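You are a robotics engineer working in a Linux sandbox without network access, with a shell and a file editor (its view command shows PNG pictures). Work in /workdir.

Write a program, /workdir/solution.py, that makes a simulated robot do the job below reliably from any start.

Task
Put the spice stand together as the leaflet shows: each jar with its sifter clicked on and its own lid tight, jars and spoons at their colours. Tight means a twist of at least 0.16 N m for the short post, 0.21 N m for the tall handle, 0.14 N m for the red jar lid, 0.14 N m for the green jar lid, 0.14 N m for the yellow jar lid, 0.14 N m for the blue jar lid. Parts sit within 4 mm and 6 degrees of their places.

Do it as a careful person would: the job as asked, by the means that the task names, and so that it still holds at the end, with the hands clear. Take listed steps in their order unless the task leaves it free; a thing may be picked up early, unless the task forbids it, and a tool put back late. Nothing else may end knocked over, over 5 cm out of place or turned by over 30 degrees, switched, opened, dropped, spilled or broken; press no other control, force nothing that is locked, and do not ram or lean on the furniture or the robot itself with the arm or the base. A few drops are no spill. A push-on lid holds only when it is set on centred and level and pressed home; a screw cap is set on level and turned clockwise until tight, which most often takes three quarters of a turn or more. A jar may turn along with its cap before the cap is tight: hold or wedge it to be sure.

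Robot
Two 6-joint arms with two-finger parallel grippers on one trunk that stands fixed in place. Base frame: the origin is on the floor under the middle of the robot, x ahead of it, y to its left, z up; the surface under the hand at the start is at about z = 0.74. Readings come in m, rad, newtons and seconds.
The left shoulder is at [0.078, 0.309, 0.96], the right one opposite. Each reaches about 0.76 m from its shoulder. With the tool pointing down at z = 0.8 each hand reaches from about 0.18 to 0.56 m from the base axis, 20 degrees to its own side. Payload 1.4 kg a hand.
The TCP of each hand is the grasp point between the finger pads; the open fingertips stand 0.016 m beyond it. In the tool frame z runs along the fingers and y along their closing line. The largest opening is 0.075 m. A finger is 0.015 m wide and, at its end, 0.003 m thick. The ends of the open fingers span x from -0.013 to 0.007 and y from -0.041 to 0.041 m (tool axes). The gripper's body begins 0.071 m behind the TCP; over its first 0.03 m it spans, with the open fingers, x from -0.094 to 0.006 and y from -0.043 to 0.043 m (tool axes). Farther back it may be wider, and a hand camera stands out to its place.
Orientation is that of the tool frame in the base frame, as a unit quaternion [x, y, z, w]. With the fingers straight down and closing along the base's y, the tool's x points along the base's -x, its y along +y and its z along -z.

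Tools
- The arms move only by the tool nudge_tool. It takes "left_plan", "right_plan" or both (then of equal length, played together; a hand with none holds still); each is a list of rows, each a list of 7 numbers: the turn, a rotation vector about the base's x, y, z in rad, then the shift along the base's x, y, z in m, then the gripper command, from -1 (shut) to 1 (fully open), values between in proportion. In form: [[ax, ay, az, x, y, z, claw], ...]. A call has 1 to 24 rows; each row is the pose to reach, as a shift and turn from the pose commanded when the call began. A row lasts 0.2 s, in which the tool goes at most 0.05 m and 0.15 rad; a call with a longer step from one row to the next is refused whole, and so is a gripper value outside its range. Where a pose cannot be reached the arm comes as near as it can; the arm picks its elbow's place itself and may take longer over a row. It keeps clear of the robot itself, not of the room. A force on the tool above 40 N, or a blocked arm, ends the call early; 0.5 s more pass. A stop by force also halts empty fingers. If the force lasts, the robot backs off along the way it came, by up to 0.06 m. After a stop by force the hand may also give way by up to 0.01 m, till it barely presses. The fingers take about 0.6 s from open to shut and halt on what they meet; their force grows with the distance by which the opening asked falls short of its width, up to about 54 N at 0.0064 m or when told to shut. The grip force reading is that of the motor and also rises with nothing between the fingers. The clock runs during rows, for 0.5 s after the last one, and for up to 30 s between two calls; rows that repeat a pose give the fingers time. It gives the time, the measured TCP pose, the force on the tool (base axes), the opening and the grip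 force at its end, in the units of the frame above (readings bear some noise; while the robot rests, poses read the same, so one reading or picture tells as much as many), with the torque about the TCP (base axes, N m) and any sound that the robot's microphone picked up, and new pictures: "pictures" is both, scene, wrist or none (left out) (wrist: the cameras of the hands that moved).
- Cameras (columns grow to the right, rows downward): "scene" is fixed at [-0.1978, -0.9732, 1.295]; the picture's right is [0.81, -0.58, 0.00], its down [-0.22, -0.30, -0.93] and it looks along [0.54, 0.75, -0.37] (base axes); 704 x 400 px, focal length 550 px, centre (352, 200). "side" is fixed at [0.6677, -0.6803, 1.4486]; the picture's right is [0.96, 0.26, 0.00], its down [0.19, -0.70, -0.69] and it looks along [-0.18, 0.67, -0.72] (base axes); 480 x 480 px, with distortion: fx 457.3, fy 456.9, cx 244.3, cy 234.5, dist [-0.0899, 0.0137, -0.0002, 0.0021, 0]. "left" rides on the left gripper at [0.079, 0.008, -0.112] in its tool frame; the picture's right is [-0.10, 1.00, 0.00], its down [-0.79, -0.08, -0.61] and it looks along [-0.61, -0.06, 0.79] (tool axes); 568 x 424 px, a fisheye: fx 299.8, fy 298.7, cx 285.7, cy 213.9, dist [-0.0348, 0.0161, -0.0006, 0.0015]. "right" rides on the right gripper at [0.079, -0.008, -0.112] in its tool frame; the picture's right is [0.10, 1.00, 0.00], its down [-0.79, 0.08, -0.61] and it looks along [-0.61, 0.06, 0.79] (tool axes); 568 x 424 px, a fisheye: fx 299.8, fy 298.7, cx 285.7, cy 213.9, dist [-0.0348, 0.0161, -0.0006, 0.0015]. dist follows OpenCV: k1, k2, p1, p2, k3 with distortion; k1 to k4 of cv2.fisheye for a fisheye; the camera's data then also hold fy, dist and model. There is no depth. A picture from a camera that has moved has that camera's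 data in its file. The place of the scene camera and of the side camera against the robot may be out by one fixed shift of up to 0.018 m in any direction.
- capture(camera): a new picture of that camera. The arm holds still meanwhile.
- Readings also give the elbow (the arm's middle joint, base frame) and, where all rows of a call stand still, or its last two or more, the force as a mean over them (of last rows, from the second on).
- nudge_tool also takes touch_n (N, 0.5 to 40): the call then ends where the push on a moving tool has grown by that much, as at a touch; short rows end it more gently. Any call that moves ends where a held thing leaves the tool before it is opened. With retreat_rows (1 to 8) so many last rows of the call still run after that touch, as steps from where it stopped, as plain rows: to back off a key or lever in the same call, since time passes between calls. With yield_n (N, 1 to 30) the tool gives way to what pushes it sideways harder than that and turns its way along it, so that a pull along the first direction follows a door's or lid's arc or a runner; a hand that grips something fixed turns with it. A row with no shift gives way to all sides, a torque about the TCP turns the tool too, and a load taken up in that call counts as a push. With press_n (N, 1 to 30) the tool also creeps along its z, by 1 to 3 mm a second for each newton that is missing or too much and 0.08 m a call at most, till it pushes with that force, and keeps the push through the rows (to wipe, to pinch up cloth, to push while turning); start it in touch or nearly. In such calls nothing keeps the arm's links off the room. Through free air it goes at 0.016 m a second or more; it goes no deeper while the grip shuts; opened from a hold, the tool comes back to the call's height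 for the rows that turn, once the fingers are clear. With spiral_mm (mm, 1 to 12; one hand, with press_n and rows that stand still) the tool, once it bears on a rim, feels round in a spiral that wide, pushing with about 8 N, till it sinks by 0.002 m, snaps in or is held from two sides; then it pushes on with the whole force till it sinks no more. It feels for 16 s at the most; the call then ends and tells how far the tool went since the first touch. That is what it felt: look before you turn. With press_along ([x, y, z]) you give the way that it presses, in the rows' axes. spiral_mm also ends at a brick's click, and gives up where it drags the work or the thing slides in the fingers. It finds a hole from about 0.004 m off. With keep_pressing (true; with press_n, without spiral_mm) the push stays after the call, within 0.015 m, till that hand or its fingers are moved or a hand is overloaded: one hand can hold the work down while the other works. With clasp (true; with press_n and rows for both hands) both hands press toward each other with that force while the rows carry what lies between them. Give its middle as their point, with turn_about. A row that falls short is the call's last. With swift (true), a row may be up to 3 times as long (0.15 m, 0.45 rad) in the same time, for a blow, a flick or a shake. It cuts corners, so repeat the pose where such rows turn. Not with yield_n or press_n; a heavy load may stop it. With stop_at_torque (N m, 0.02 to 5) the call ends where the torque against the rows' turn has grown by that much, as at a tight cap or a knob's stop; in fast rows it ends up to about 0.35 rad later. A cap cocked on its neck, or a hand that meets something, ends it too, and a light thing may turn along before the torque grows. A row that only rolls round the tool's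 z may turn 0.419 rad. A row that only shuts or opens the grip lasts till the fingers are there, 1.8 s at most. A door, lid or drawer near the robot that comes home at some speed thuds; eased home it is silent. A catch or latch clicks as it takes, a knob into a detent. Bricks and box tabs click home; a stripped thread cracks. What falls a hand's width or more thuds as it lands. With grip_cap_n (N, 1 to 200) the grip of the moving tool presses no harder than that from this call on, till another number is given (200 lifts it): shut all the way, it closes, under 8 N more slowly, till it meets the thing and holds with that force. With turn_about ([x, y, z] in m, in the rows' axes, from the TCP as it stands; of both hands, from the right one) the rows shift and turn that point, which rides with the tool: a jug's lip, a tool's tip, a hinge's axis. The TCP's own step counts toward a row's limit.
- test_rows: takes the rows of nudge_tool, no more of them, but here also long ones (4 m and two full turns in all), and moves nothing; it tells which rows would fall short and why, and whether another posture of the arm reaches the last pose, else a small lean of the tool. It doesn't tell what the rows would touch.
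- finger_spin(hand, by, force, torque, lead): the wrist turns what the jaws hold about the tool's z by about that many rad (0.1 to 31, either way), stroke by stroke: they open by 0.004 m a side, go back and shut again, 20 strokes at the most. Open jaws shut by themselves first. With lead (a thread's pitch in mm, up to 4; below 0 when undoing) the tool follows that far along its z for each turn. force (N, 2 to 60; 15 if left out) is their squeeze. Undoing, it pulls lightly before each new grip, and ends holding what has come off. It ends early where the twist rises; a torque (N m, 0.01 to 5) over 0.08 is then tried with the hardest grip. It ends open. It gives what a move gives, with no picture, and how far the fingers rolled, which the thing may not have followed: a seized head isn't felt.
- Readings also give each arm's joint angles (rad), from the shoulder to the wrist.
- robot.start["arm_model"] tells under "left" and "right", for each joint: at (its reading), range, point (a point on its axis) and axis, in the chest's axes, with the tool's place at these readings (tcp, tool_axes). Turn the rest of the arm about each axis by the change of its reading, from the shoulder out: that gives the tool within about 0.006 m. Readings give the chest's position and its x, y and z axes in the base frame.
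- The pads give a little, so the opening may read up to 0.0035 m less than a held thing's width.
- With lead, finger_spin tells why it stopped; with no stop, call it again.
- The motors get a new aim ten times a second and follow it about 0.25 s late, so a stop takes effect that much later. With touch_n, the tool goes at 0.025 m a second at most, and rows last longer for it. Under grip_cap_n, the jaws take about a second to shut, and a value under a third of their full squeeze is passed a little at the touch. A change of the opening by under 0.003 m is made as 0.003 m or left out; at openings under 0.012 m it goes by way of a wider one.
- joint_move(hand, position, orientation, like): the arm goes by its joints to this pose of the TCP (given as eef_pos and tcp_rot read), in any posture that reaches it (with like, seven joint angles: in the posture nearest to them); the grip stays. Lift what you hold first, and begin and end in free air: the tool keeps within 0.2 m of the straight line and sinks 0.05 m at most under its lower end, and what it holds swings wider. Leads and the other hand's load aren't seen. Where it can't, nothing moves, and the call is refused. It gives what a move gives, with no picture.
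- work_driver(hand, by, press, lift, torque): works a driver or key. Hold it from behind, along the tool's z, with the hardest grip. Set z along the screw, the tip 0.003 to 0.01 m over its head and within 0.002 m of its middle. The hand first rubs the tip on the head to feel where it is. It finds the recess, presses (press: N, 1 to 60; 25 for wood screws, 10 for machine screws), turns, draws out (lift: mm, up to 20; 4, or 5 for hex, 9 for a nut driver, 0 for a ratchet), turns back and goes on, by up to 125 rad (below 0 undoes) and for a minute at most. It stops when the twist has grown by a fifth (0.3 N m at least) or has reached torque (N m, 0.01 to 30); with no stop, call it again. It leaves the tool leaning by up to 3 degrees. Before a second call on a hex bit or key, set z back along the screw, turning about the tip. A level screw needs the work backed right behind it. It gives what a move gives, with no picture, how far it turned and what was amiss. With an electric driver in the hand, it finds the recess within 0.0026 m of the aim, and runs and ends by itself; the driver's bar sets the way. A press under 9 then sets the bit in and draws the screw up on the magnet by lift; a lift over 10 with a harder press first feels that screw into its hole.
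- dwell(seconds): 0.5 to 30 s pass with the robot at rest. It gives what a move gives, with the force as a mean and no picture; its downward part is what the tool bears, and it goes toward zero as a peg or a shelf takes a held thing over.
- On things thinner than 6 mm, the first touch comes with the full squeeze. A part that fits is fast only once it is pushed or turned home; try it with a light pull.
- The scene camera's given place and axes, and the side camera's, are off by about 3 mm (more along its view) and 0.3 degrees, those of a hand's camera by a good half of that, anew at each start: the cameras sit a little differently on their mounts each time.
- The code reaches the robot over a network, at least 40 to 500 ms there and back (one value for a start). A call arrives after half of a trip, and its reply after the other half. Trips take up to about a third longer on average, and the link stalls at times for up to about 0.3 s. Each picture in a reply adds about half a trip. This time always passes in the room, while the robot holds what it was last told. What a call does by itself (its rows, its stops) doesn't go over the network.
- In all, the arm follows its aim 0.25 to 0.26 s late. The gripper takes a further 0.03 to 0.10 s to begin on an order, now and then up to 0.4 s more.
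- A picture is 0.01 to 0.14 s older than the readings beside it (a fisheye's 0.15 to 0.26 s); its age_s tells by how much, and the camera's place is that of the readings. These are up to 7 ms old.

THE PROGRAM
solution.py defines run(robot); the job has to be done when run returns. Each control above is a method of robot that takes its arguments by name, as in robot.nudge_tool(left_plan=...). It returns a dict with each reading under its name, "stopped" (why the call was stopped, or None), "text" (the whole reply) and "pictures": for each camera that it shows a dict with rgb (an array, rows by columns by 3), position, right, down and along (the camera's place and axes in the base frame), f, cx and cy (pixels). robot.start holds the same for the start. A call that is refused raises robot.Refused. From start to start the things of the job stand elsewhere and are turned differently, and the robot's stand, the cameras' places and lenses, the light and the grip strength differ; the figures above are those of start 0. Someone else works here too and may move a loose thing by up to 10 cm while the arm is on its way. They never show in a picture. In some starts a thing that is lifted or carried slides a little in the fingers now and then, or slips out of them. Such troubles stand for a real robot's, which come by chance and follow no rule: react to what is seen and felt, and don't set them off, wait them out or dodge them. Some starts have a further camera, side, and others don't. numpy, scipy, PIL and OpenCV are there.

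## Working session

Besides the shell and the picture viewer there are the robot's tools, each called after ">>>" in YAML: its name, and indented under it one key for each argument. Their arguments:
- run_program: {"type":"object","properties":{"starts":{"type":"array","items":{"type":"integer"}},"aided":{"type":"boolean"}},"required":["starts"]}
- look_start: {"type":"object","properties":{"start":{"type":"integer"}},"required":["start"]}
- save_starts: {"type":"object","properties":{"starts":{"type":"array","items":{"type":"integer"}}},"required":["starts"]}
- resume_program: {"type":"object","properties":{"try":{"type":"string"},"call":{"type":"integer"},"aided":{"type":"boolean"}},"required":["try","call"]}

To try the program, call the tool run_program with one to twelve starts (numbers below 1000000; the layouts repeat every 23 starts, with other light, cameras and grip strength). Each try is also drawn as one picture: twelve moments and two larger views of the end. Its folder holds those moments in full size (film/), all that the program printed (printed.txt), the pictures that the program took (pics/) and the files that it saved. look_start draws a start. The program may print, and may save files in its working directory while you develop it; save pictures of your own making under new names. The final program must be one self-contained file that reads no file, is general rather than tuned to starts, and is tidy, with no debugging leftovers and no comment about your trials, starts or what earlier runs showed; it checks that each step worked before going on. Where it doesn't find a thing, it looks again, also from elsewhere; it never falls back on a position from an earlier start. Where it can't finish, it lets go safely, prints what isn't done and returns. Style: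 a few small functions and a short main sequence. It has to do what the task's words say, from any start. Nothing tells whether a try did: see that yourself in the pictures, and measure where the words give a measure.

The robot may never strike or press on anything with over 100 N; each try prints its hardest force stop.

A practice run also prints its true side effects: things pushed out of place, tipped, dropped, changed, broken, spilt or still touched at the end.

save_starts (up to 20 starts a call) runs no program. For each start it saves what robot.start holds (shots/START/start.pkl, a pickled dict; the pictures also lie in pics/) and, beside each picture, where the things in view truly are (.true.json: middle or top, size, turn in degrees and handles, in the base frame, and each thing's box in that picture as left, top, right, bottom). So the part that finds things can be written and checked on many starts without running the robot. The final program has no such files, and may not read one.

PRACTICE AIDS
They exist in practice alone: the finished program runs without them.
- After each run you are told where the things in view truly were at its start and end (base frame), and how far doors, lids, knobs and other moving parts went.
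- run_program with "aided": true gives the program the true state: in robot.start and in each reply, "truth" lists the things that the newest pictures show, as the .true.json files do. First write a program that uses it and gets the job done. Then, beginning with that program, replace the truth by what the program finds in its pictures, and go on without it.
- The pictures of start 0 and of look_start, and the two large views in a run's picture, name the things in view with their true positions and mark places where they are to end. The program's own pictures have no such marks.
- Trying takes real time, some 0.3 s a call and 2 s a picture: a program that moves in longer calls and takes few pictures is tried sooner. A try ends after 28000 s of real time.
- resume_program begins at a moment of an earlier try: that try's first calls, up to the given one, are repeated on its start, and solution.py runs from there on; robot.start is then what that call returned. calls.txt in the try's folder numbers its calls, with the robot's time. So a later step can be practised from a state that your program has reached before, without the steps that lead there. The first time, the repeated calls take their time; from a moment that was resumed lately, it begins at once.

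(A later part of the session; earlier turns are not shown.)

```bash
cd /workdir && cat src/c_vision.py src/d_scene.py
```

```text
# ---------------------------------------------------------------- pictures

def soft(x):
    return np.clip(np.maximum(0.5 + x, 0.15 + 0.1 * x), 0, 1)


def shade_maps(rgb):
    """How well each pixel fits each of the SHADES, from 0 to 255."""
    r, g, b = cv2.split(np.log(cv2.GaussianBlur(rgb.astype(np.float32), (0, 0), 0.8) + 8))
    warm, deep, lit = r - g, g - b, soft((np.maximum(np.maximum(r, g), b) - 3.7) / 0.4)
    maps = [soft((0.11 - warm) / 0.1) * soft((deep - 0.3) / 0.15),
            soft((deep - 2.5 * warm - 0.25) / 0.3) * soft((warm - 0.06) / 0.1),
            soft((-0.15 - deep) / 0.25),
            soft((warm - 0.62) / 0.2),
            soft((0.17 - np.abs(warm)) / 0.1) * soft((0.28 - np.abs(deep)) / 0.15),
            soft((0.2 - np.abs(warm - 0.34)) / 0.08) * soft((deep - 0.33) / 0.15) * soft((0.6 - deep + 2.5 * warm) / 0.3),
            np.ones_like(lit)]
    steel = np.maximum(soft((0.5 - deep) / 0.2), 1 - lit)
    return (np.dstack([shade * lit for shade in maps] + [steel]) * 255).astype(np.uint8)


def lab(rgb):
    return cv2.cvtColor(rgb.astype(np.float32) / 255, cv2.COLOR_RGB2Lab) * np.float32([0.7, 1, 1])


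def edge_maps(rgb):
    """Edge direction as a vector of the doubled angle, less the grain around it: one coarse map and one fine."""
    picture = cv2.GaussianBlur(lab(rgb), (0, 0), 0.8)
    gx, gy = (cv2.Sobel(picture, cv2.CV_32F, dx, 1 - dx, scale=1 / 8) for dx in (1, 0))
    edges = np.dstack([(gx * gx - gy * gy).sum(2), 2 * (gx * gy).sum(2)])
    edges *= 127 / (norm(edges)[..., None] + 3.0)
    edges = np.clip(edges - cv2.blur(edges, (41, 41)), -127, 127)
    return [cv2.GaussianBlur(edges, (0, 0), blur).astype(np.int8) for blur in (2.5, 0.7)]


def hidden(points, eye, rods):
    """Which points have one of the cylinders between them and the eye."""
    reach = norm(eye - points)[:, None]
    sight = (eye - points) / reach
    offset = points[:, None] - rods[:, :3]
    along, climb = (offset * rods[:, 3:6]).sum(-1), sight @ rods[:, 3:6].T + 1e-9
    enter, leave = np.sort([(0.4 * MM - along) / climb, (rods[:, 6] - 0.4 * MM - along) / climb], axis=0)
    enter, leave = np.maximum(enter, 0), np.minimum(leave, reach)
    slope = (offset * sight[:, None]).sum(-1) - along * climb
    t = np.clip(-slope / (1 - climb ** 2 + 1e-9), enter, leave)
    miss = (offset ** 2).sum(-1) - along ** 2 + 2 * t * slope + t * t * (1 - climb ** 2)
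    return ((leave > enter) & (miss < np.maximum(rods[:, 8] - 0.5 * MM, 0) ** 2)).any(1)


class View:
    """A picture of a hand's camera, with the arm as it stood."""

    def __init__(self, arm, picture):
        self.arm, self.q, self.lean, self.gap = arm, arm.q, arm.lean, arm.gap
        axes = Rotation.from_matrix(np.transpose([picture[k] for k in ("right", "down", "along")])).as_matrix()
        self.mount = inv(fk(arm.side, self.q)) @ frame(axes, picture["position"])
        self.focal = np.array([picture["f"], picture["fy"]])
        self.centre = np.array([picture["cx"], picture["cy"]]) - 0.5
        self.lens = [*picture["dist"][::-1], 1]
        self.rgb = picture["rgb"]
        self.size = np.array(self.rgb.shape[1::-1])
        self.shades, self.edges = shade_maps(self.rgb), edge_maps(self.rgb)
        self.place()

    def place(self):
        """Puts the camera where the arm's present calibration has it."""
        self.tool = fk(self.arm.side, self.q + self.arm.slack(self.q, self.lean) @ self.arm.error[:24])
        self.pose = self.tool @ self.mount @ twist(self.arm.error[24:])

    def pixels(self, points):
        seen = (points - self.pose[:3, 3]) @ self.pose[:3, :3]
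        r = norm(seen[..., :2]) + 1e-12
        angle = np.minimum(np.arctan2(r, seen[..., 2]), 1.5)
        return seen[..., :2] * (angle * np.polyval(self.lens, angle ** 2) / r)[..., None] * self.focal + self.centre

    def rays(self, pixels):
        flat, angles = (pixels - self.centre) / self.focal, np.linspace(0, 1.5, 300)
        angle = np.interp(norm(flat), angles * np.polyval(self.lens, angles ** 2), angles)
        return np.c_[unit(flat) * np.sin(angle)[:, None], np.cos(angle)]

    def shows(self, points, rods=()):
        """Which points lie in the picture with neither the hand nor one of the cylinders in front."""
        pixels, eye = self.pixels(points), self.pose[:3, 3]
        ok = ((pixels > 6) & (pixels < self.size - 7)).all(-1) & (norm((pixels - self.centre) / self.focal) < 0.97)
        balls = hand_balls(self.arm.side, self.gap)[:-7]
        centres, sight = apply(self.tool, balls[:, :3]) - eye, points[ok] - eye
        along = np.minimum(unit(sight) @ centres.T, norm(sight)[:, None])
        miss = (centres ** 2).sum(1) - 2 * along * (unit(sight) @ centres.T) + along ** 2
        ok[ok] = ~(miss < (balls[:, 3] * 1.15 + 1.5 * MM) ** 2).any(1)
        if len(rods) and ok.any():
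            ok[ok] = ~hidden(points[ok], eye, rods)
        return ok


class Outline:
    """The edge points of a part, at a supposed pose, as one view would show them."""

    def __init__(self, view, part, pose, others, most=110):
        rows = part.shape.outline(apply(inv(pose), view.pose[:3, 3]))
        shown = view.shows(apply(pose, rows[:, :3]), np.vstack([part.rods(pose), others]))
        self.view, self.share = view, shown.mean()
        rows = rows[shown]
        rows = rows[np.linspace(0, len(rows) - 1, min(most, len(rows))).astype(int)]
        self.rows, points = rows, apply(pose, rows[:, :3])
        self.pixels, self.shade = view.pixels(points), rows[:, 9].astype(int)
        moves = np.stack([view.pixels(points + 1e-5 * axis) - self.pixels for axis in pose[:3, :3].T], -1) * 1e5
        tangent, inward = (np.einsum("mij,mj->mi", moves, rows[:, k:k + 3]) for k in (3, 6))
        normal = unit(tangent[:, ::-1] * [1, -1])
        self.normal = normal * -np.sign((normal * inward).sum(1))[:, None]
        self.slope = np.concatenate([np.cross(rows[:, None, :3], moves), moves], -1)

    def __len__(self):
        return len(self.pixels)

    def match(self, steps, level):
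        """For each small motion of the part and each point, the evidence of an edge with the right shade inside."""
        def index(pixels):
            at = np.clip(pixels + 0.5, 0, self.view.size - 1).astype(int)
            return at[..., 1], at[..., 0]
        pixels = self.pixels + (steps @ self.slope.reshape(-1, 6).T).reshape(len(steps), -1, 2)
        nx, ny = self.normal.T
        edge = self.view.edges[level][index(pixels)]
        inside = self.view.shades[(*index(pixels - (3, 2.2)[level] * self.normal), self.shade)]
        along = edge[..., 0] * (nx * nx - ny * ny) + edge[..., 1] * (2 * nx * ny)
        return (along + 15) * inside / (142 * 255)

    def edges(self, reach=3.0):
        """How far out each edge truly lies (pixels), and which of them were found."""
        steps = np.arange(-reach - 1, reach + 1.1, 0.5)
        grid = (self.pixels[:, None] + self.normal[:, None] * steps[:, None]).astype(np.float32)
        cut = lab(np.clip(cv2.remap(self.view.rgb.astype(np.float32), grid, None, cv2.INTER_CUBIC), 0, 255))
        cut = cv2.GaussianBlur(cut, (7, 1), 1.2)
        rise = norm(cut[:, 2:] - cut[:, :-2])
        before, peak, after = rise[:, :-2], rise[:, 1:-1], rise[:, 2:]
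        at = np.clip(grid[:, 2:-2] - 2.2 * self.normal[:, None] + 0.5, 0, self.view.size - 1).astype(int)
        shade = self.view.shades[at[..., 1], at[..., 0], self.shade[:, None]]
        good = (peak >= before) & (peak >= after) & (peak > 1.0) & (shade > 10)
        best = (good * np.sqrt(peak * (shade + 30.0)) * np.exp(-(steps[2:-2] / reach) ** 2)).argmax(1)
        a, b, c, found = (x[np.arange(len(best)), best] for x in (before, peak, after, good))
        return steps[2:-2][best] + 0.25 * (a - c) / np.minimum(a - 2 * b + c, -1e-6), found


def best_step(outlines, spread, tries=500):
    """The small motion, among those that the covariance allows, that best lays the outlines on the edges."""
    values, vectors = np.linalg.eigh(spread)
    root = vectors * np.sqrt(np.maximum(values, 0))
    total = sum(map(len, outlines))
    swing = np.sqrt(sum(((o.slope @ root) ** 2).sum((0, 1)) for o in outlines) / total) + 1e-6
    random, best = np.random.default_rng(0), np.zeros((1, 6))
    for level, pixels, count, keep in ((0, 99, tries, 8), (0, 3, 150, 6), (1, 1.5, 150, 4), (1, 0.6, 100, 1)):
        if level or swing.max() > 2.5:
            noise = random.normal(size=(count, 6)) * np.minimum(pixels / swing, 1.3 if pixels == 99 else 0.7)
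            best = np.vstack([best, best[np.arange(count) % len(best)] + noise])
            score = sum(o.match(best @ root.T, level).sum(1) for o in outlines)
            best = best[np.argsort(0.006 * total * (best ** 2).sum(1) - score)[:keep]]
    return root @ best[0]


# ---------------------------------------------------------------- what the robot knows

DEG = np.pi / 180
ARM_SPREAD = np.r_[np.array([0.5, 0.7, 0.7, 1.3, 1.4, 3]) * DEG,      # joint offsets
                   np.array([0, 1, 1, 5, 5, 0]) * DEG,                # sag per metre of lever
                   np.array([0.15, 0.1, 0.1, 0.15, 0.2, 0.3]) * DEG,  # backlash
                   np.array([0.1, 0.1, 0.1, 0.2, 0.2, 0.25]) * DEG,   # what differs from posture to posture
                   np.full(3, 0.25 * DEG), np.full(3, 1.5 * MM)]      # the camera on its mount
CLUES = {"base": [("white", 45, BASE_TOP * Z, 3)],      # shade, size of its patch, where it is on the part, tries
         "plate": [("blue", 22, HOLES["blue"] + PLATE_TOP * Z, 6)],
         "lid": [(None, 14, 20 * MM * Z, 4)],
         "sifter": [("white", 11, 9 * MM * Z, 6)],
         "jar": [(None, 16, 55 * MM * Z, 4)],
         "spoon": [(None, 12, 65 * MM * Z, 4)],
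         "handle": [("wood", 14, 48 * MM * Z, 8)],
         "post": [("wood", 11, 25 * MM * Z, 4), ("white", 5, 50 * MM * Z, 5)]}
GRID = np.stack(np.meshgrid(np.arange(0.1, 0.9, 0.004), np.arange(-0.6, 0.6, 0.004), [0], indexing="ij"), -1)[:, :, 0]


def sigma(tilt, yaw, slide, height):
    return np.array([tilt * DEG, tilt * DEG, yaw * DEG, slide * MM, slide * MM, height * MM])


class Table:
    parent, slot = None, slice(0, 6)

    def __init__(self):
        self.local = shift([0.5, 0, TABLE])

    @property
    def pose(self):
        return self.local

    def spot(self, xy, yaw=0.0):
        """The pose on the table top under this point."""
        return self.pose @ shift([*(xy[:2] - self.pose[:2, 3]), 0]) @ about(Z, yaw)


class Scene:
    """The arms' calibration and the poses of all parts, kept by one Kalman filter."""

    def __init__(self, arms):
        self.arms, self.table = arms, Table()
        self.base, self.plate, self.post, self.handle = (Part(k) for k in ("base", "plate", "post", "handle"))
        self.jars, self.lids, self.spoons = ([Part(k, c) for c in COLOURS] for k in ("jar", "lid", "spoon"))
        self.sifters = [Part("sifter") for _ in COLOURS]
        self.all = [self.base, self.plate, *self.lids, *self.jars, *self.spoons, *self.sifters, self.handle, self.post]
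        self.steps = [[self.post], [self.plate], [self.handle], self.jars, self.sifters, self.lids, self.spoons]
        seats = [(self.post, self.base, BASE_TOP * Z), (self.plate, self.post, POST_TOP * Z),
                 (self.handle, self.post, (POST_TOP + PLATE_TOP) * Z)]
        for c, jar, sifter, lid, spoon in zip(COLOURS, *self.steps[3:]):
            seats += [(jar, self.plate, HOLES[c] - POST_TOP * Z), (spoon, self.plate, SOCKETS[c] - POST_TOP * Z),
                      (sifter, jar, SIFTER_FOOT * Z), (lid, jar, LID_FOOT * Z)]
        for part, holder, place in seats:
            part.holder, part.seat = holder, shift(place)
        for k, arm in enumerate(arms):
            arm.slot = slice(6 + 30 * k, 36 + 30 * k)
        for k, part in enumerate(self.all):
            part.slot = slice(66 + 6 * k, 72 + 6 * k)
        self.spread = np.diag(np.r_[sigma(0.05, 1, 10, 2), ARM_SPREAD, ARM_SPREAD, np.zeros(6 * len(self.all))] ** 2)

    @property
    def known(self):
        return [part for part in self.all if part.found]

    def put(self, part, pose, parent, doubt, at=None):
        """Says where a part is and what it rests on or is held by."""
        part.parent, part.local, part.lost = parent, inv(parent.pose) @ pose, False
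        self.spread[part.slot] = self.spread[:, part.slot] = 0
        self.loosen(part, doubt, at)

    def loosen(self, part, doubt, at=None):
        """Allows for a motion of the part, given in the frame at."""
        root = adjoint(inv(part.pose) @ (shift(part.middle) if at is None else at)) * doubt
        self.spread[part.slot, part.slot] += root @ root.T

    def influence(self, thing):
        """How the filter's state moves a part or a hand, in the base frame."""
        S = np.zeros((6, len(self.spread)))
        if thing in self.arms:
            S[:, thing.slot][:, :24] = screws(thing.side, thing.q) @ thing.slack(thing.q, thing.lean)
        elif thing:
            S = self.influence(thing.parent)
            S[:, thing.slot] = adjoint(thing.pose)
        return S

    def seen_from(self, view, part):
        """How the filter's state moves a part against the camera, in the part's frame."""
        S, arm = self.influence(part), view.arm
        S[:, arm.slot] -= np.c_[screws(arm.side, view.q) @ arm.slack(view.q, view.lean), adjoint(view.pose)]
        S = adjoint(inv(part.pose)) @ S
        S[2] *= not part.round
        return S

    def correct(self, H, miss, noise):
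        gain = np.linalg.solve(H @ self.spread @ H.T + noise, H @ self.spread).T
        step = gain @ miss
        self.spread -= gain @ H @ self.spread
        self.spread = (self.spread + self.spread.T) / 2
        for arm in self.arms:
            arm.error = arm.error + step[arm.slot]
        for thing in self.known + [self.table]:
            thing.local = thing.local @ twist(step[thing.slot])

    def rods(self, but=None):
        return np.vstack([np.zeros((0, 9))] + [part.rods() for part in self.known if part is not but])

    def measure(self, view, part):
        """Fits one part to a picture. Gives the share of its edges that were found, or None if that tells nothing."""
        S, others = self.seen_from(view, part), self.rods(but=part)
        spread, step = S @ self.spread @ S.T, np.zeros(6)
        for narrow in (1, 0.2, 0):
            outline = Outline(view, part, part.pose @ twist(step), others)
            if len(outline) < 14:
                return None
            if narrow:
                step = step + best_step([outline], spread * narrow)
        offset, found = outline.edges()
        J = np.einsum("mi,mij->mj", outline.normal, outline.slope)
        miss, sight = offset + J @ step, apply(inv(part.pose), view.pose[:3, 3])
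        scale = view.focal[0] / norm(sight) * MM
        shared = np.c_[np.full(len(J), 0.3 + 0.12 * scale), 0.25 * outline.normal, 0.003 * J[:, 3:] @ sight,
                       J @ adjoint(shift(part.height / 2 * Z)) * sigma(0.25, 0.2, 0.12, 0.12)]
        model, trust = J @ spread @ J.T + shared @ shared.T, found * 1.0
        for width in (2.0, 1.2, 0.9, 0.9):
            noise = (0.6 + 0.15 * scale) ** 2 / (trust + 1e-6)
            left = noise * np.linalg.solve(model + np.diag(noise), miss)
            trust = found / (1 + (left / width / (0.8 + 0.15 * scale)) ** 2) ** 2
        support = (trust > 0.3).mean()
        if support >= 0.5:
            self.correct(J @ S, miss, shared @ shared.T + np.diag(noise))
            view.place()
        elif outline.share < 0.4 or norm(sight) > 0.33:
            return None
        return support

    def absorb(self, view, first=None):
        """Takes in all that a picture shows. Gives, for each part in sight, the share of its edges found."""
        arm = view.arm
        fade, local = arm.fade(view.q), np.arange(arm.slot.start + 18, arm.slot.start + 24)
        self.spread[local] *= fade
        self.spread[:, local] *= fade
        self.spread[local, local] += ARM_SPREAD[18:24] ** 2 * (1.1 - fade ** 2)
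        arm.error[18:24] *= fade
        arm.seen_at = view.q
        view.place()
        support = {}
        for part in sorted(self.known, key=lambda p: (p.kind in ("post", "handle", "jar"), p is first)):
            if norm(part.middle - view.pose[:3, 3]) < 0.5:
                share = self.measure(view, part)
                if share is not None:
                    support[part] = share
        return support

    def calibrate(self, views):
        """Finds the joints' offsets from spots that several pictures show alike."""
        sift, features, pairs = cv2.SIFT_create(500, contrastThreshold=0.03), [], []
        for view in views:
            grey = cv2.cvtColor(view.rgb, cv2.COLOR_RGB2GRAY)
            bright = cv2.erode((cv2.blur(grey, (7, 7)) > 60).astype(np.uint8), np.ones((5, 5)))
            bright[int(0.75 * len(grey)):] = 0
            spots, looks = sift.detectAndCompute(grey, bright)
            if len(spots) > 10:
                rays = view.rays(np.array([s.pt for s in spots]) - 0.25)
                pairs += [(views.index(view), k, *rays[a.queryIdx], *others[a.trainIdx])
                          for k, others, their in features for a, b in cv2.BFMatcher().knnMatch(looks, their, 2)
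                          if a.distance < 0.7 * b.distance]
                features.append((views.index(view), rays, looks))
        pairs = np.array(pairs)
        scale = np.tile(ARM_SPREAD * (np.arange(30) // 6 != 3), 2)
        free = np.flatnonzero(scale)

        def misses(x):
            for arm, error in zip(self.arms, (np.eye(60)[:, free] @ x * scale).reshape(2, 30)):
                arm.error = error
            for view in views:
                view.place()
            A, B = np.array([view.pose for view in views])[pairs[:, :2].T.astype(int)]
            a, b = (np.einsum("nij,nj->ni", T[:, :3, :3], pairs[:, k:k + 3]) for T, k in ((A, 2), (B, 5)))
            line = unit(A[:, :3, 3] - B[:, :3, 3])
            return (np.cross(a, b) * line).sum(1) / np.hypot(norm(np.cross(line, a)), norm(np.cross(line, b)))

        x = np.zeros(len(free))
        for width in (0.06, 0.03, 0.015, 0.008, 0.005, 0.004):
            miss = misses(x)
            J = np.transpose([(misses(x + 0.01 * step) - miss) * 100 for step in np.eye(len(x))])
            weight = 1 / (1 + (miss / width) ** 2) ** 2
            weight *= 60 / weight.sum() / 0.003 ** 2
            spread = np.linalg.inv(J.T * weight @ J + np.eye(len(x)))
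            x = x - spread @ (J.T * weight @ miss + x)
        misses(x)
        self.spread[np.ix_(free + 6, free + 6)] = spread * np.outer(scale[free], scale[free])

    def clues(self, part, views, area, shade, size, height, count):
        """The likeliest places for a patch of this shade, in a top view made from all pictures."""
        points = GRID + height * Z
        total, seen = np.zeros((2, *GRID.shape[:2]), np.float32)
        for view in views:
            picture = view.shades[..., SHADES.index(shade)].astype(np.float32) / 255
            if shade == "wood":
                picture = cv2.erode(picture, np.ones((5, 5))) * norm(view.edges[1].astype(np.float32)) / 127
            free = (view.shades[..., SHADES.index("lit")] > 200).astype(np.uint8)
            free[int(0.62 * len(free)):] = 0
            for other in self.known:
                if other is not part:
                    hull = cv2.convexHull(view.pixels(apply(other.pose, other.shape.skin)).astype(np.int32))
                    cv2.fillConvexPoly(free, hull, 0)
            pixels = view.pixels(points).astype(np.float32)
            free = cv2.remap(cv2.erode(free, np.ones((7, 7))), pixels, None, cv2.INTER_NEAREST)
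            weight = (norm(points - view.pose[:3, 3]) / 0.3) ** -3 * free
            total += weight * cv2.remap(picture, pixels, None, cv2.INTER_LINEAR)
            seen += weight
        top = total / (seen + 0.1)
        heat = cv2.GaussianBlur(top, (0, 0), size / 4) - (0.8 + 1 / size) * cv2.GaussianBlur(top, (0, 0), size / 1.8)
        heat[~area], places = -1, []
        for _ in range(count):
            places.append(points.reshape(-1, 3)[heat.argmax()])
            heat[norm(points - places[-1]) < max(2.2 * size, 25) * MM] = -1
        return places

    def rate(self, part, pose, views, doubt):
        """Moves a supposed pose onto the edges of several pictures. Gives the evidence, which has to come
        from all sides of the part, and the better pose."""
        others = self.rods(but=part)
        outlines = [o for o in (Outline(view, part, pose, others, 40) for view in views) if len(o) > 8]
        if not outlines:
            return 0.0, pose
        root = adjoint(inv(pose) @ shift(apply(pose, part.height / 2 * Z))) * doubt
        root[2] *= not part.round
        step = best_step(outlines, root @ root.T)
        evidence = np.concatenate([o.match(step[None], 1)[0] for o in outlines])
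        rows = np.vstack([o.rows for o in outlines])
        sides = (rows[:, 1] > 0) + 2 * np.minimum(rows[:, 2] / part.height * 3, 2).astype(int) * (pose[2, 2] < 0.7)
        counts = np.bincount(sides)
        means = np.maximum(np.bincount(sides, evidence) + 0.3, 0.3) / (counts + 4)
        return np.exp(np.average(np.log(means), weights=np.minimum(counts, 12))), pose @ twist(step)

    def find(self, part, views, area, lying):
        """Searches the pictures for a loose part within an area of the GRID. Gives the evidence for it."""
        rest = shift(12 * MM * Z * (part.kind == "plate")) @ part.rest(lying)
        yaws = circle(12 if lying or not part.round else 1)
        found = []
        for shade, size, mark, count in CLUES[part.kind]:
            mark = apply(rest, mark)
            height = self.table.pose[2, 3] + mark[2]
            for place in self.clues(part, views, area, shade or part.colour, size, height, count):
                near = sorted((v for v in views if v.shows(place[None] + 0.01 * Z, self.rods(but=part))[0]),
                              key=lambda v: norm(v.pose[:3, 3] - place))[:5]
                slide = 18 if part.kind in ("spoon", "handle") else min(size, 13)
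                for yaw in yaws:
                    pose = self.table.spot(place, yaw) @ shift(mark * [-1, -1, 0]) @ rest
                    found.append((*self.rate(part, pose, near[:3], sigma(0, 10, slide, 0)), near))
        for doubt, keep in ((sigma(0, 6, 6, 0), 16), (sigma(0, 3, 2, 0), 8), (sigma(0, 1, 1, 0), 3)):
            doubt = doubt + sigma(3, 0, 0, 2) * (part.kind == "plate")
            found = sorted(found, key=lambda f: -f[0])[:keep]
            found = [(*self.rate(part, self.settled(part, pose), near, doubt), near) for _, pose, near in found]
        evidence, pose, _ = max(found, key=lambda f: f[0])
        return evidence, self.settled(part, pose)

    def settled(self, part, pose):
        """The nearest pose in which a loose part rests on the table."""
        if part.kind == "plate":
            return pose
        axis = pose[:3, 2]
        spot = self.table.spot(apply(pose, part.height / 2 * Z), np.arctan2(-axis[1], -axis[0]))
        return spot @ part.rest(axis[2] < 0.7)
```

```bash
cd /workdir && cat src/e_arm.py src/f_plan.py
```

```text
# ---------------------------------------------------------------- moving an arm

STIFFNESS = np.array([80, 80, 80, 10, 10, 10.0])    # N m per rad between a joint and its aim
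DRAG = np.array([4, 14, 10, 9, 8, 6]) / 1000        # rad by which a moving joint trails its aim
FLEX = 0.11 * MM                                    # by which the readings give way to each newton
OPEN = 75 * MM


class Trouble(Exception):
    """A step did not go as planned."""


def stride(A, B):
    """The way from one pose to another, in the longest rows that the robot takes."""
    return np.maximum(norm(B[..., :3, 3] - A[..., :3, 3]) / 0.045, norm(rotvec(inv(A) @ B)) / 0.135)


def between(A, B, count):
    """Poses on the straight line from A to B."""
    share = np.arange(1, count + 1)[:, None] / count
    return frame(A[:3, :3] @ turn(share * rotvec(inv(A) @ B)), A[:3, 3] + share * (B - A)[:3, 3])


class Arm:
    """One arm. Its readings q differ from the true joint angles by the calibration in error."""
    parent = None

    def __init__(self, robot, hand):
        self.robot, self.hand, self.side = robot, hand, 1 if hand == "left" else -1
        self.error, self.lean, self.seen_at = np.zeros(30), np.zeros(6), np.full(6, 9.0)
        self.q, self.bias, self.opening, self.load = None, np.zeros(6), OPEN, None
        self.width, self.origin, self.snaps = 0, None, 0
        self.read(robot.start)
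        self.aim = self.q

    def read(self, reply):
        q = np.delete(reply[self.hand + "_joint angles"], 2)
        point = fk(self.side, q)[:3, 3]
        J = jacobian(self.side, q, point)
        q = q + J.T @ np.linalg.solve(J @ J.T + 0.15 ** 2 * np.eye(3), reply[self.hand + "_eef_pos"] - point)
        if self.q is not None:
            self.lean = np.clip(self.lean + (q - self.q) / 0.004, -1, 1)
        self.q, self.gap, self.reply = q, reply[self.hand + "_finger_gap"], reply
        self.snaps += any(line.startswith("heard") and "snap" in line for line in reply["text"].splitlines())

    def fade(self, q):
        return np.exp(-norm(q - self.seen_at) / 0.4)

    def slack(self, q, lean):
        lever = jacobian(self.side, q, apply(fk(self.side, q), np.array([-0.04, 0, -0.1])))[2]
        return np.hstack([np.eye(6), np.diag(lever), np.diag(lean), np.eye(6) * self.fade(q)])

    def true(self, q):
        return q + self.slack(q, self.lean) @ self.error[:24]

    @property
    def pose(self):
        return fk(self.side, self.true(self.q))

    def reading(self, pose):
        """The joint readings at which the tool truly has this pose."""
        q = ik(self.side, pose)[0]
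        return 2 * q - self.true(q)

    def reset(self):
        """Makes the joints aim at where they are."""
        pose = fk(self.side, self.q)
        try:
            self.read(self.robot.joint_move(hand=self.hand, position=pose[:3, 3].tolist(),
                                            orientation=Rotation.from_matrix(pose[:3, :3]).as_quat().tolist(),
                                            like=np.insert(self.q, 2, 0).tolist()))
            self.aim = ik(self.side, pose)[0]
        except self.robot.Refused:
            self.aim = self.q

    def send(self, aims, openings=None, pictures="none", **options):
        """Plays the joints' aims as rows. Gives the reason for a stop, if there was one."""
        rows, last = [], self.aim
        for q, opening in zip(aims, [self.opening] * len(aims) if openings is None else openings):
            count = int(1.1 * stride(fk(self.side, last), fk(self.side, q)) + 1)
            rows += [[*step, 2 * opening / OPEN - 1] for step in np.linspace(last, q, count + 1)[1:]]
            last, self.opening = q, opening
        for batch in np.array_split(rows, (len(rows) + 23) // 24):
            start, poses = fk(self.side, self.aim), fk(self.side, batch[:, :6])
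            plan = np.c_[rotvec(poses[:, :3, :3] @ start[:3, :3].T), (poses - start)[:, :3, 3], batch[:, 6]]
            self.read(self.robot.nudge_tool(**{self.hand + "_plan": plan.tolist()}, pictures=pictures, **options))
            if self.reply["stopped"]:
                reason = self.reply["stopped"]
                self.reset()
                return reason
            self.aim = batch[-1, :6]
        return None

    def aims(self, path, pace):
        """Aims that lead the joints along a path, ahead of them by their friction."""
        aims, last = [], self.q
        for q in path:
            lead = DRAG * np.clip((q - last) / 0.001, -1, 1)
            count = int(stride(fk(self.side, last), fk(self.side, q)) / pace + 1)
            aims += list(np.linspace(last, q, count + 1)[1:] + lead + self.bias)
            last = q
        return aims

    def drive(self, path, pace=0.8):
        """Goes through free air along joint readings, and learns by how much it falls short."""
        aims = self.aims(path, pace)
        if self.send(aims + aims[-1:]):
            raise Trouble(f"the {self.hand} arm was stopped")
        self.bias = np.clip(self.bias + 0.4 * (path[-1] - self.q), -0.04, 0.04)

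    def line(self, pose, step=0.4):
        start = self.pose
        return [self.reading(T) for T in between(start, pose, int(stride(start, pose) / step + 1))]

    def glide(self, pose, pace=0.5):
        self.drive(self.line(pose), pace)

    def settle(self, pose, point=np.zeros(3), within=0.8 * MM):
        """Glides to a pose, and tries again till a point of the tool frame stands where it should."""
        for _ in range(6):
            self.glide(pose, 0.3)
            if norm((apply(self.pose, point) - apply(pose, point)) * [1, 1, 0.4]) < within:
                break

    def push(self, poses, force, point=np.zeros(3), pace=0.25, **options):
        """Goes through poses in touch with something, bearing on it with a force at a point of the tool frame."""
        aims = []
        for q, pose in zip(self.aims([self.reading(shift(FLEX * force) @ T) for T in poses], 99), poses):
            wrench = np.r_[np.cross(apply(pose, point), force), force]
            aims.append(q + screws(self.side, q).T @ wrench / STIFFNESS)
        count = int(stride(fk(self.side, self.aim), fk(self.side, aims[0])) / pace + 1)
        return self.send([*np.linspace(self.aim, aims[0], count + 1)[1:], *aims[1:], aims[-1]], **options)

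    def relax(self):
        """Stops bearing on anything."""
        self.send([self.q + self.bias] * 2)

    def jaws(self, opening, force=None):
        self.opening = opening
        self.send([self.aim] * 3, **({"grip_cap_n": force} if force else {}))

    def picture(self):
        self.send([self.aim], pictures="wrist")
        return View(self, self.reply["pictures"][self.hand])


# ---------------------------------------------------------------- planning

SHELF_FRONT, SHELF_TOP = 0.16, 0.86      # the robot's own stand
AROUND = (0, 15, 30, 42, 53, 65, 77, 90, 105, 120, 135)
GRIPS = {   # places along the axis as (height, radius, cost), the tool's tilts, depths of the pads, grip force
    "base": ([(23, 3.9, 0)], (0, 15, 30, 42), (12,), 50),
    "post": ([(12, 13.5, 0.3), (21, 13.5, 0), (30, 13.5, 0), (51, 3.9, 1.5)], AROUND, (15, 9, 3), 40),
    "handle": ([(7, 11, 1.5), (36, 7.4, 0.2), (46, 7.4, 0), (56, 7.3, 0), (84, 15, 0)], AROUND, (13, 8, 3), 40),
    "plate": ([(16, 9.7, 0)], (0, 12, 24, 36, 46), (11,), 45),
    "jar": ([(64, 23, 0), (86, 18, 0.6)], (0, 12, 24, 35, 45, 55), (11, 6), 30),
    "sifter": ([(5, 18.5, 0)], (0, 10, 20, 30, 40), (13.5, 12), 25),
    "lid": ([(12, 22.9, 0)], (0, 10, 20, 30, 40, 48), (14, 11, 8), 35),
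    "spoon": ([(58, 5.25, 0)], (48, 55, 62, 69, 76, 90), (13, 11), 30),
    "press": ([(8.7, 0, 0)], (0, 10, 20, 30, 40), (16, 17, 18, 19), 40)}
SPINS = about(Z, circle(24))
PLAY = 5 * MM        # the least room beside each open finger
Grips = namedtuple("Grips", "tools widths costs points")
Move = namedtuple("Move", "arm part grip tool goal")
Stroke = namedtuple("Stroke", "arm tool width span cost")
Fit = namedtuple("Fit", "mouth rest push lean")     # heights over its seat where a part enters and where it is let go
FITS = {"post": Fit(12 * MM, 5 * MM, 4, 0), "plate": Fit(20 * MM, 0, 1, 0), "handle": Fit(12 * MM, 5 * MM, 4, 0),
        "jar": Fit(48 * MM, 0, 2, 5 * DEG), "sifter": Fit(6 * MM, 1.5 * MM, 3, -8 * DEG),
        "lid": Fit(18.7 * MM, 5.5 * MM, 3, -10 * DEG), "spoon": Fit(62 * MM, 15 * MM, 0, 0)}


@cache
def grips(kind, colour, use=None):
    """The ways to hold a part: tool poses in its frame, by grip and by spin about the gripped axis."""
    part, (places, tilts, depths, _) = Part(kind, colour), GRIPS[use or kind]
    part.parent = namedtuple("Origin", "pose")(np.eye(4))
    rows = []
    for centre in SOCKETS.values() if kind == "plate" else [np.zeros(3)]:
        for height, radius, cost in places:
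            for tilt in sorted({*tilts, *(-t for t in tilts)}):
                for depth in depths:
                    point = centre + height * MM * Z
                    tools = shift(point) @ SPINS @ tool_pose(np.zeros(3), 0, tilt * DEG) @ shift(-depth * MM * Z)
                    balls = hand_balls(0, 2 * radius * MM)
                    gap = (part.distance(apply(tools, balls[:, :3])) - balls[:, 3]).min(1)
                    costs = np.where(gap > -0.4 * MM, cost + 0.004 * depth ** 2, np.inf)
                    if np.isfinite(costs).any():
                        rows.append((tools, 2 * radius * MM, costs, point))
    return Grips(*map(np.array, zip(*rows)))


def patch(parts):
    """The borders of the piece of table on which these parts lie."""
    points = np.vstack([apply(part.pose, part.shape.skin) for part in parts])[:, :2].astype(np.float32)
    return ConvexHull(cv2.approxPolyDP(cv2.convexHull(points), 0.004, True)[:, 0]).equations


def outside(borders, points):
    return points[..., :2] @ borders[:, :2].T + borders[:, 2]


class Planner:
    """Finds holds, free spots and ways that keep the arms clear of everything. Only the patch of table
    within the hull is known to be free."""

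    def __init__(self, scene):
        self.scene, self.hull, self.taboo = scene, np.array([[0, 0, -1.0]]), []
        self.random, self.whim = np.random.default_rng(0), 0

    def fixed_gap(self, arm, centres, radii):
        """How far balls keep from the table, from what may stand around the patch, and from the robot."""
        height, beyond = centres[..., 2] - self.scene.table.pose[2, 3], outside(self.hull, centres) - 0.025
        slope = (height[..., None] - 1.7 * beyond) / 2
        around = np.where(self.hull[:, 0] > 0.35, slope, np.maximum(slope, height[..., None] - 0.045)).min(-1)
        shelf = np.maximum(centres[..., 0] - SHELF_FRONT, centres[..., 2] - SHELF_TOP) - 0.005
        other = norm(centres - [0.22, -0.34 * arm.side, 1.08]) - 0.14
        return (np.min([np.where(beyond.max(-1) > 0, around, 1), height, shelf, other], 0) - radii).min(-1)

    @staticmethod
    def part_gaps(parts, centres, radii):
        """How far balls keep from each of the parts, up to 25 mm."""
        gaps = np.full((*centres.shape[:-2], len(parts)), 0.025)
        low, high = centres.min(-2) - 0.07, centres.max(-2) + 0.07
        for k, part in enumerate(parts):
            close = ((low < part.middle + part.reach) & (high > part.middle - part.reach)).all(-1)
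            points = centres[close]
            near = norm(points - part.middle) < part.reach + radii + 0.025
            gap = np.full(near.shape, np.inf)
            gap[near] = part.distance(points[near])
            gaps[close, k] = np.minimum((gap - radii).min(-1), 0.025)
        return gaps

    def gap(self, arm, q, opening, skip=None):
        """How far the arm and its load keep from everything."""
        centres, radii = arm_balls(arm.side, q, opening)
        if arm.load:
            skin = apply(fk(arm.side, q) @ arm.load.local, arm.load.shape.skin)
            centres, radii = np.concatenate([centres, skin], -2), np.r_[radii, np.zeros(skin.shape[-2])]
        parts = [part for part in self.scene.known if part not in (arm.load, skip)]
        return np.minimum(self.fixed_gap(arm, centres, radii), self.part_gaps(parts, centres, radii).min(-1, initial=1))

    def shortfall(self, arm, tools, widths):
        """How far back from these tool poses the hand has to stay for its open fingers to clear the table."""
        tips = hand_balls(arm.side, widths + 2 * PLAY)[..., np.r_[0:3, len(FINGER):len(FINGER) + 3], :]
        low = (apply(tools, tips[..., :3])[..., 2] - tips[..., 3]).min(-1) - self.scene.table.pose[2, 3]
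        return np.maximum(1 * MM - low, 0) / np.maximum(-tools[..., 2, 2], 0.2)

    def rate(self, arm, part, tools, widths, rise, clearing=5):
        """The cost of having the hand on a part at these tool poses, and which loose parts are in the way."""
        ways = np.stack([tools, tools @ shift(-0.025 * Z), tools @ shift(-0.06 * Z), shift(rise * Z) @ tools], 1)
        q, spare = ik(arm.side, ways)
        others = [other for other in self.scene.known if other is not part]
        costs, blocked = np.full(len(tools), np.inf), np.zeros((len(tools), len(others)), bool)
        ok = np.flatnonzero(spare.min(1) > 0.07)
        shut = self.fixed_gap(arm, *arm_balls(arm.side, q[ok, 0], widths[ok]))
        ok = ok[shut > -0.3 * MM]
        centres, radii = arm_balls(arm.side, q[ok], widths[ok, None] + 2 * PLAY)
        body = slice(2 * len(FINGER), None)
        fixed = self.fixed_gap(arm, centres[..., body, :], radii[body]).min(1)
        gaps = self.part_gaps(others, centres, radii).min(1)
        loose = np.array([not other.seated and other.kind not in ("base", "plate") for other in others])
        blocked[ok] = (gaps < 0.5 * MM) & loose
        least = np.minimum(fixed, np.where(blocked[ok], 1, gaps).min(1))
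        costs[ok] = (np.where(least > 0.5 * MM, 0, np.inf) + np.maximum(1 - least / 0.008, 0) ** 2
                     + np.where(blocked[ok], clearing, 0).sum(1) + 6 * np.maximum(0.3 - spare[ok].min(1), 0)
                     + 0.8 * (1 + tools[ok, 2, 2]) + 3 * tools[ok, 2, 1] ** 2
                     + (self.shortfall(arm, tools[ok], widths[ok]) / (3 * MM)) ** 2)
        return costs, [[others[k] for k in np.flatnonzero(row)] for row in blocked]

    def holds(self, part, pose, rise=0.03, clearing=5, use=None):
        """The cost of each arm, grip and spin on a part at this pose."""
        ways = grips(part.kind, part.colour, use)
        own = ways.costs
        if part.spins(pose) and part.parent is not part.holder:
            own = np.broadcast_to(own.min(1, keepdims=True), own.shape)
        costs = np.full((2, *own.shape), np.inf)
        grip, spin = np.nonzero(np.isfinite(own))
        for k, arm in enumerate(self.scene.arms):
            tools = pose @ ways.tools[grip, spin]
            costs[k, grip, spin] = self.rate(arm, part, tools, ways.widths[grip], rise, clearing)[0]
        others = [other for other in self.scene.known if other is not part]
        skin = apply(pose, part.shape.skin)
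        crowding = 1 - self.part_gaps(others, skin[None], np.zeros(len(skin))).min() / 0.025
        return costs + own / 2 + crowding + self.whim * self.random.random((2, len(own), 1))

    def stroke(self, part, use=None, spans=range(2, 16)):
        """The hold that best works a seated part, and the clockwise angle by which it can turn it at a time."""
        ways = grips(part.kind, part.colour, use)
        costs = self.holds(part, part.pose, 0.005, np.inf, use) + 8 * (1 + ways.tools[..., 2, 2])
        costs[:, ways.widths < ways.widths.max()] = np.inf
        worst = np.maximum.accumulate([np.roll(costs, step, 2) for step in range(16)])
        total = np.array([worst[span] + 20 / max(span, 1) for span in spans])
        span, arm, grip, spin = np.unravel_index(total.argmin(), total.shape)
        return Stroke(self.scene.arms[arm], ways.tools[grip, spin], ways.widths[grip], spans[span] * 15 * DEG, total.min())

    def facings(self):
        """The turns of the plate on its post that best let the hands work at all lids and sockets."""
        model = Planner(Scene(self.scene.arms))
        scene, model.hull, costs = model.scene, self.hull, {}
        scene.put(scene.base, self.scene.post.pose @ inv(scene.post.seat), self.scene.table, np.zeros(6))
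        for yaw in circle(24)[:6]:
            scene.plate.seat = shift(POST_TOP * Z) @ about(Z, yaw)
            for part in sum(scene.steps[:-1], []):
                scene.put(part, part.place, part.holder, np.zeros(6))
            works = [model.stroke(lid).cost for lid in scene.lids]
            works += [2 * model.holds(s, s.place @ shift(FITS["spoon"].rest * Z), 0.06, np.inf).min() for s in scene.spoons]
            costs[yaw] = np.minimum(works, 50).sum()
        return [yaw + circle(4) for yaw in sorted(costs, key=costs.get)]

    def spots(self, part, avoid, count=5):
        """Poses in which a part could wait on the table."""
        points = GRID[::3, ::3].reshape(-1, 3) + self.scene.table.pose[2, 3] * Z
        size = part.reach if part.long else part.radius
        points = points[outside(self.hull, points).max(-1) < -0.7 * size]
        room = np.full(len(points), 0.06 + size)
        for other in self.scene.known:
            if other is not part:
                room = np.minimum(room, other.distance(points + np.clip(other.middle[2] - points[0, 2], 0, 1) * Z))
        for centre, radius in [*avoid, *self.taboo]:
            room = np.minimum(room, norm((points - centre)[:, :2]) - radius)
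        reach = np.min([norm((points - shoulder(side))[:, :2]) for side in (1, -1)], 0)
        merit = np.where(room > size + 0.006, room - 0.4 * np.maximum(np.abs(reach - 0.4) - 0.06, 0), -1)
        poses = []
        while merit.max() > -1 and count:
            point, count = points[merit.argmax()], count - 1
            merit[norm(points - point) < 0.06] = -1
            if part.kind != "spoon":
                poses.append(self.scene.table.spot(point) @ part.rest(False))
            if part.long:
                poses += [self.scene.table.spot(point, yaw) @ part.rest(True) for yaw in circle(6) + 0.2 * count]
        return poses

    def route(self, part, goals, rise, avoid):
        """The cheapest chain of picks and set-downs that brings a part to one of the goals."""
        def node(pose, rise=0.03):
            costs = self.holds(part, pose, rise)
            best = np.broadcast_to(costs.min(2, keepdims=True), costs.shape)
            return pose, costs, best if part.spins(pose) else costs

        def cost(chain):
            return sum(3 + (a[1] + b[2]).min() for a, b in zip(chain, chain[1:]))

        def cheapest(chains):
            return min(chains, key=cost)

        first, ends = node(part.pose), [node(goal, rise) for goal in goals]
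        chain = cheapest([[first, end] for end in ends])
        if cost(chain) > 6.5 + first[1].min() + min(end[1].min() for end in ends):
            stops = [node(pose) for pose in self.spots(part, avoid)]
            tails = [cheapest([[stop, end] for end in ends]) for stop in stops]
            tails += [cheapest([[stop, *tail] for tail in tails]) for stop in stops]
            chain = cheapest([chain] + [[first, *tail] for tail in tails])
        if not np.isfinite(cost(chain)):
            return []
        moves, ways = [], grips(part.kind, part.colour)
        for a, b in zip(chain, chain[1:]):
            arm, grip, spin = np.unravel_index((a[1] + b[2]).argmin(), a[1].shape)
            last = b[1][arm, grip].argmin() if b[1] is not b[2] else spin
            moves.append((Move(self.scene.arms[arm], part, grip, ways.tools[grip, spin], b[0]),
                          np.stack([a[0] @ ways.tools[grip, spin], b[0] @ ways.tools[grip, last]])))
        return moves

    def clearing(self, blocker, avoid, depth):
        """The next move that takes a part out of the way."""
        spots = self.spots(blocker, avoid, 3 if blocker.lying else 6)
        return self.next_move(blocker, spots, 0.03, avoid, depth + 1) if spots and depth < 2 else None

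    def next_move(self, part, goals, rise, avoid=(), depth=0):
        """The first move on a part's way to one of the goals: its own, or that of a part in the way."""
        base = self.scene.base
        avoid = [*avoid, (base.middle, base.radius + 0.015)]
        moves, blockers = self.route(part, goals, rise, avoid), []
        for move, tools in moves:
            width = grips(part.kind, part.colour).widths[move.grip]
            blockers += sum(self.rate(move.arm, part, tools, np.full(2, width), rise)[1], [])
            centres, radii = arm_balls(move.arm.side, ik(move.arm.side, np.vstack([tools, tools @ shift(-0.06 * Z)]))[0], OPEN)
            avoid += [(c, r) for row in centres for c, r in zip(row, radii) if c[2] - r < TABLE + JAR_TOP + 0.01]
            avoid.append((apply(move.goal, part.height / 2 * Z), part.reach))
        if blockers:
            return self.clearing(blockers[0], avoid, depth)
        return moves[0][0] if moves else None

    def vantages(self, part, count):
        """Arms and tool poses that show a part closely, each from another side."""
        yaw, pitch, roll, back = (a.ravel() for a in np.meshgrid(
            [-0.6, 0, 0.6], [0, 0.35, 0.7, 1.0], [-1.6, -0.8, 0, 0.8, 1.6], [0.09, 0.13, 0.19]))
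        options = []
        for arm in self.scene.arms:
            heading = np.arctan2(*(part.middle - shoulder(arm.side))[1::-1])
            tools = tool_pose(part.middle, heading + yaw, pitch, roll) @ shift(np.outer(-back, Z))
            q, spare = ik(arm.side, tools)
            q = q[spare > 0.12]
            for tool in fk(arm.side, q[self.gap(arm, q, OPEN) > 0.02]):
                eye = apply(tool, np.array([0.079, 0, -0.112]))
                covered = hidden(apply(part.pose, part.shape.skin), eye, self.scene.rods(but=part)).mean()
                options.append([norm(eye - part.middle) / 0.08 + 6 * covered, unit(eye - part.middle), arm, tool])
        chosen = []
        while options and len(chosen) < count:
            _, sight, *place = min(options, key=lambda option: option[0])
            chosen.append(place)
            for option in options:
                option[0] += 4 * max(option[1] @ sight, 0) ** 2
        return chosen

    def descent(self, arm, tool):
        """Heights over a pose from which to look on the way down: first from over the tallest loose part."""
        centres, radii = arm_balls(arm.side, ik(arm.side, tool)[0], OPEN)
        rises = np.arange(0.025, TABLE + JAR_TOP + 0.03 - (centres[:, 2] - radii).min(), 0.01)
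        q, spare = ik(arm.side, shift(np.outer(rises, Z)) @ tool)
        return [*rises[(spare > 0.07) & (self.gap(arm, q, arm.opening) > 0.008)][-1:], 0] if len(rises) else [0]

    def way(self, arm, end):
        """Joint readings that lead over everything to those at the end."""
        def raised(q, height):
            low, high = LIMITS.T + [[0.06], [-0.06]]
            return np.clip(ik(arm.side, shift(height * Z) @ fk(arm.side, q))[0], low + [0, 0, 0.3, 0, 0, 0], high)

        def slack(corners):
            poses = fk(arm.side, np.array(corners))
            counts = (3 * stride(poses[:-1], poses[1:]) + 2).astype(int)
            path = np.vstack([np.linspace(a, b, n) for a, b, n in zip(corners, corners[1:], counts)])
            gaps = self.gap(arm, path + arm.true(end) - end, arm.gap if arm.load else arm.opening)
            poses = fk(arm.side, path)
            gone = 0.006 * np.r_[0, np.cumsum(stride(poses[:-1], poses[1:]))]
            needed = np.minimum(0.018, np.minimum(gaps[0] + gone, gaps[-1] + gone[-1] - gone) - 0.002)
            return (gaps - needed).min()

        best, most = None, -0.008
        heights = (0, 0.03, 0.06, 0.1, 0.14, 0.19, 0.25)
        for via in ([], [ik(arm.side, tool_pose([0.33, 0.2 * arm.side, 1.04], -0.35 * arm.side, 0.3))[0]]):
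            for up, down in sorted(((a, b) for a in heights for b in heights), key=sum):
                corners = [raised(arm.q, up)] * (up > 0) + via + [raised(end, down)] * (down > 0) + [end]
                spare = slack([arm.q, *corners])
                if spare >= 0:
                    return corners
                if spare > most:
                    best, most = corners, spare
        if best is None:
            raise Trouble(f"no free way for the {arm.hand} arm")
        return best
```

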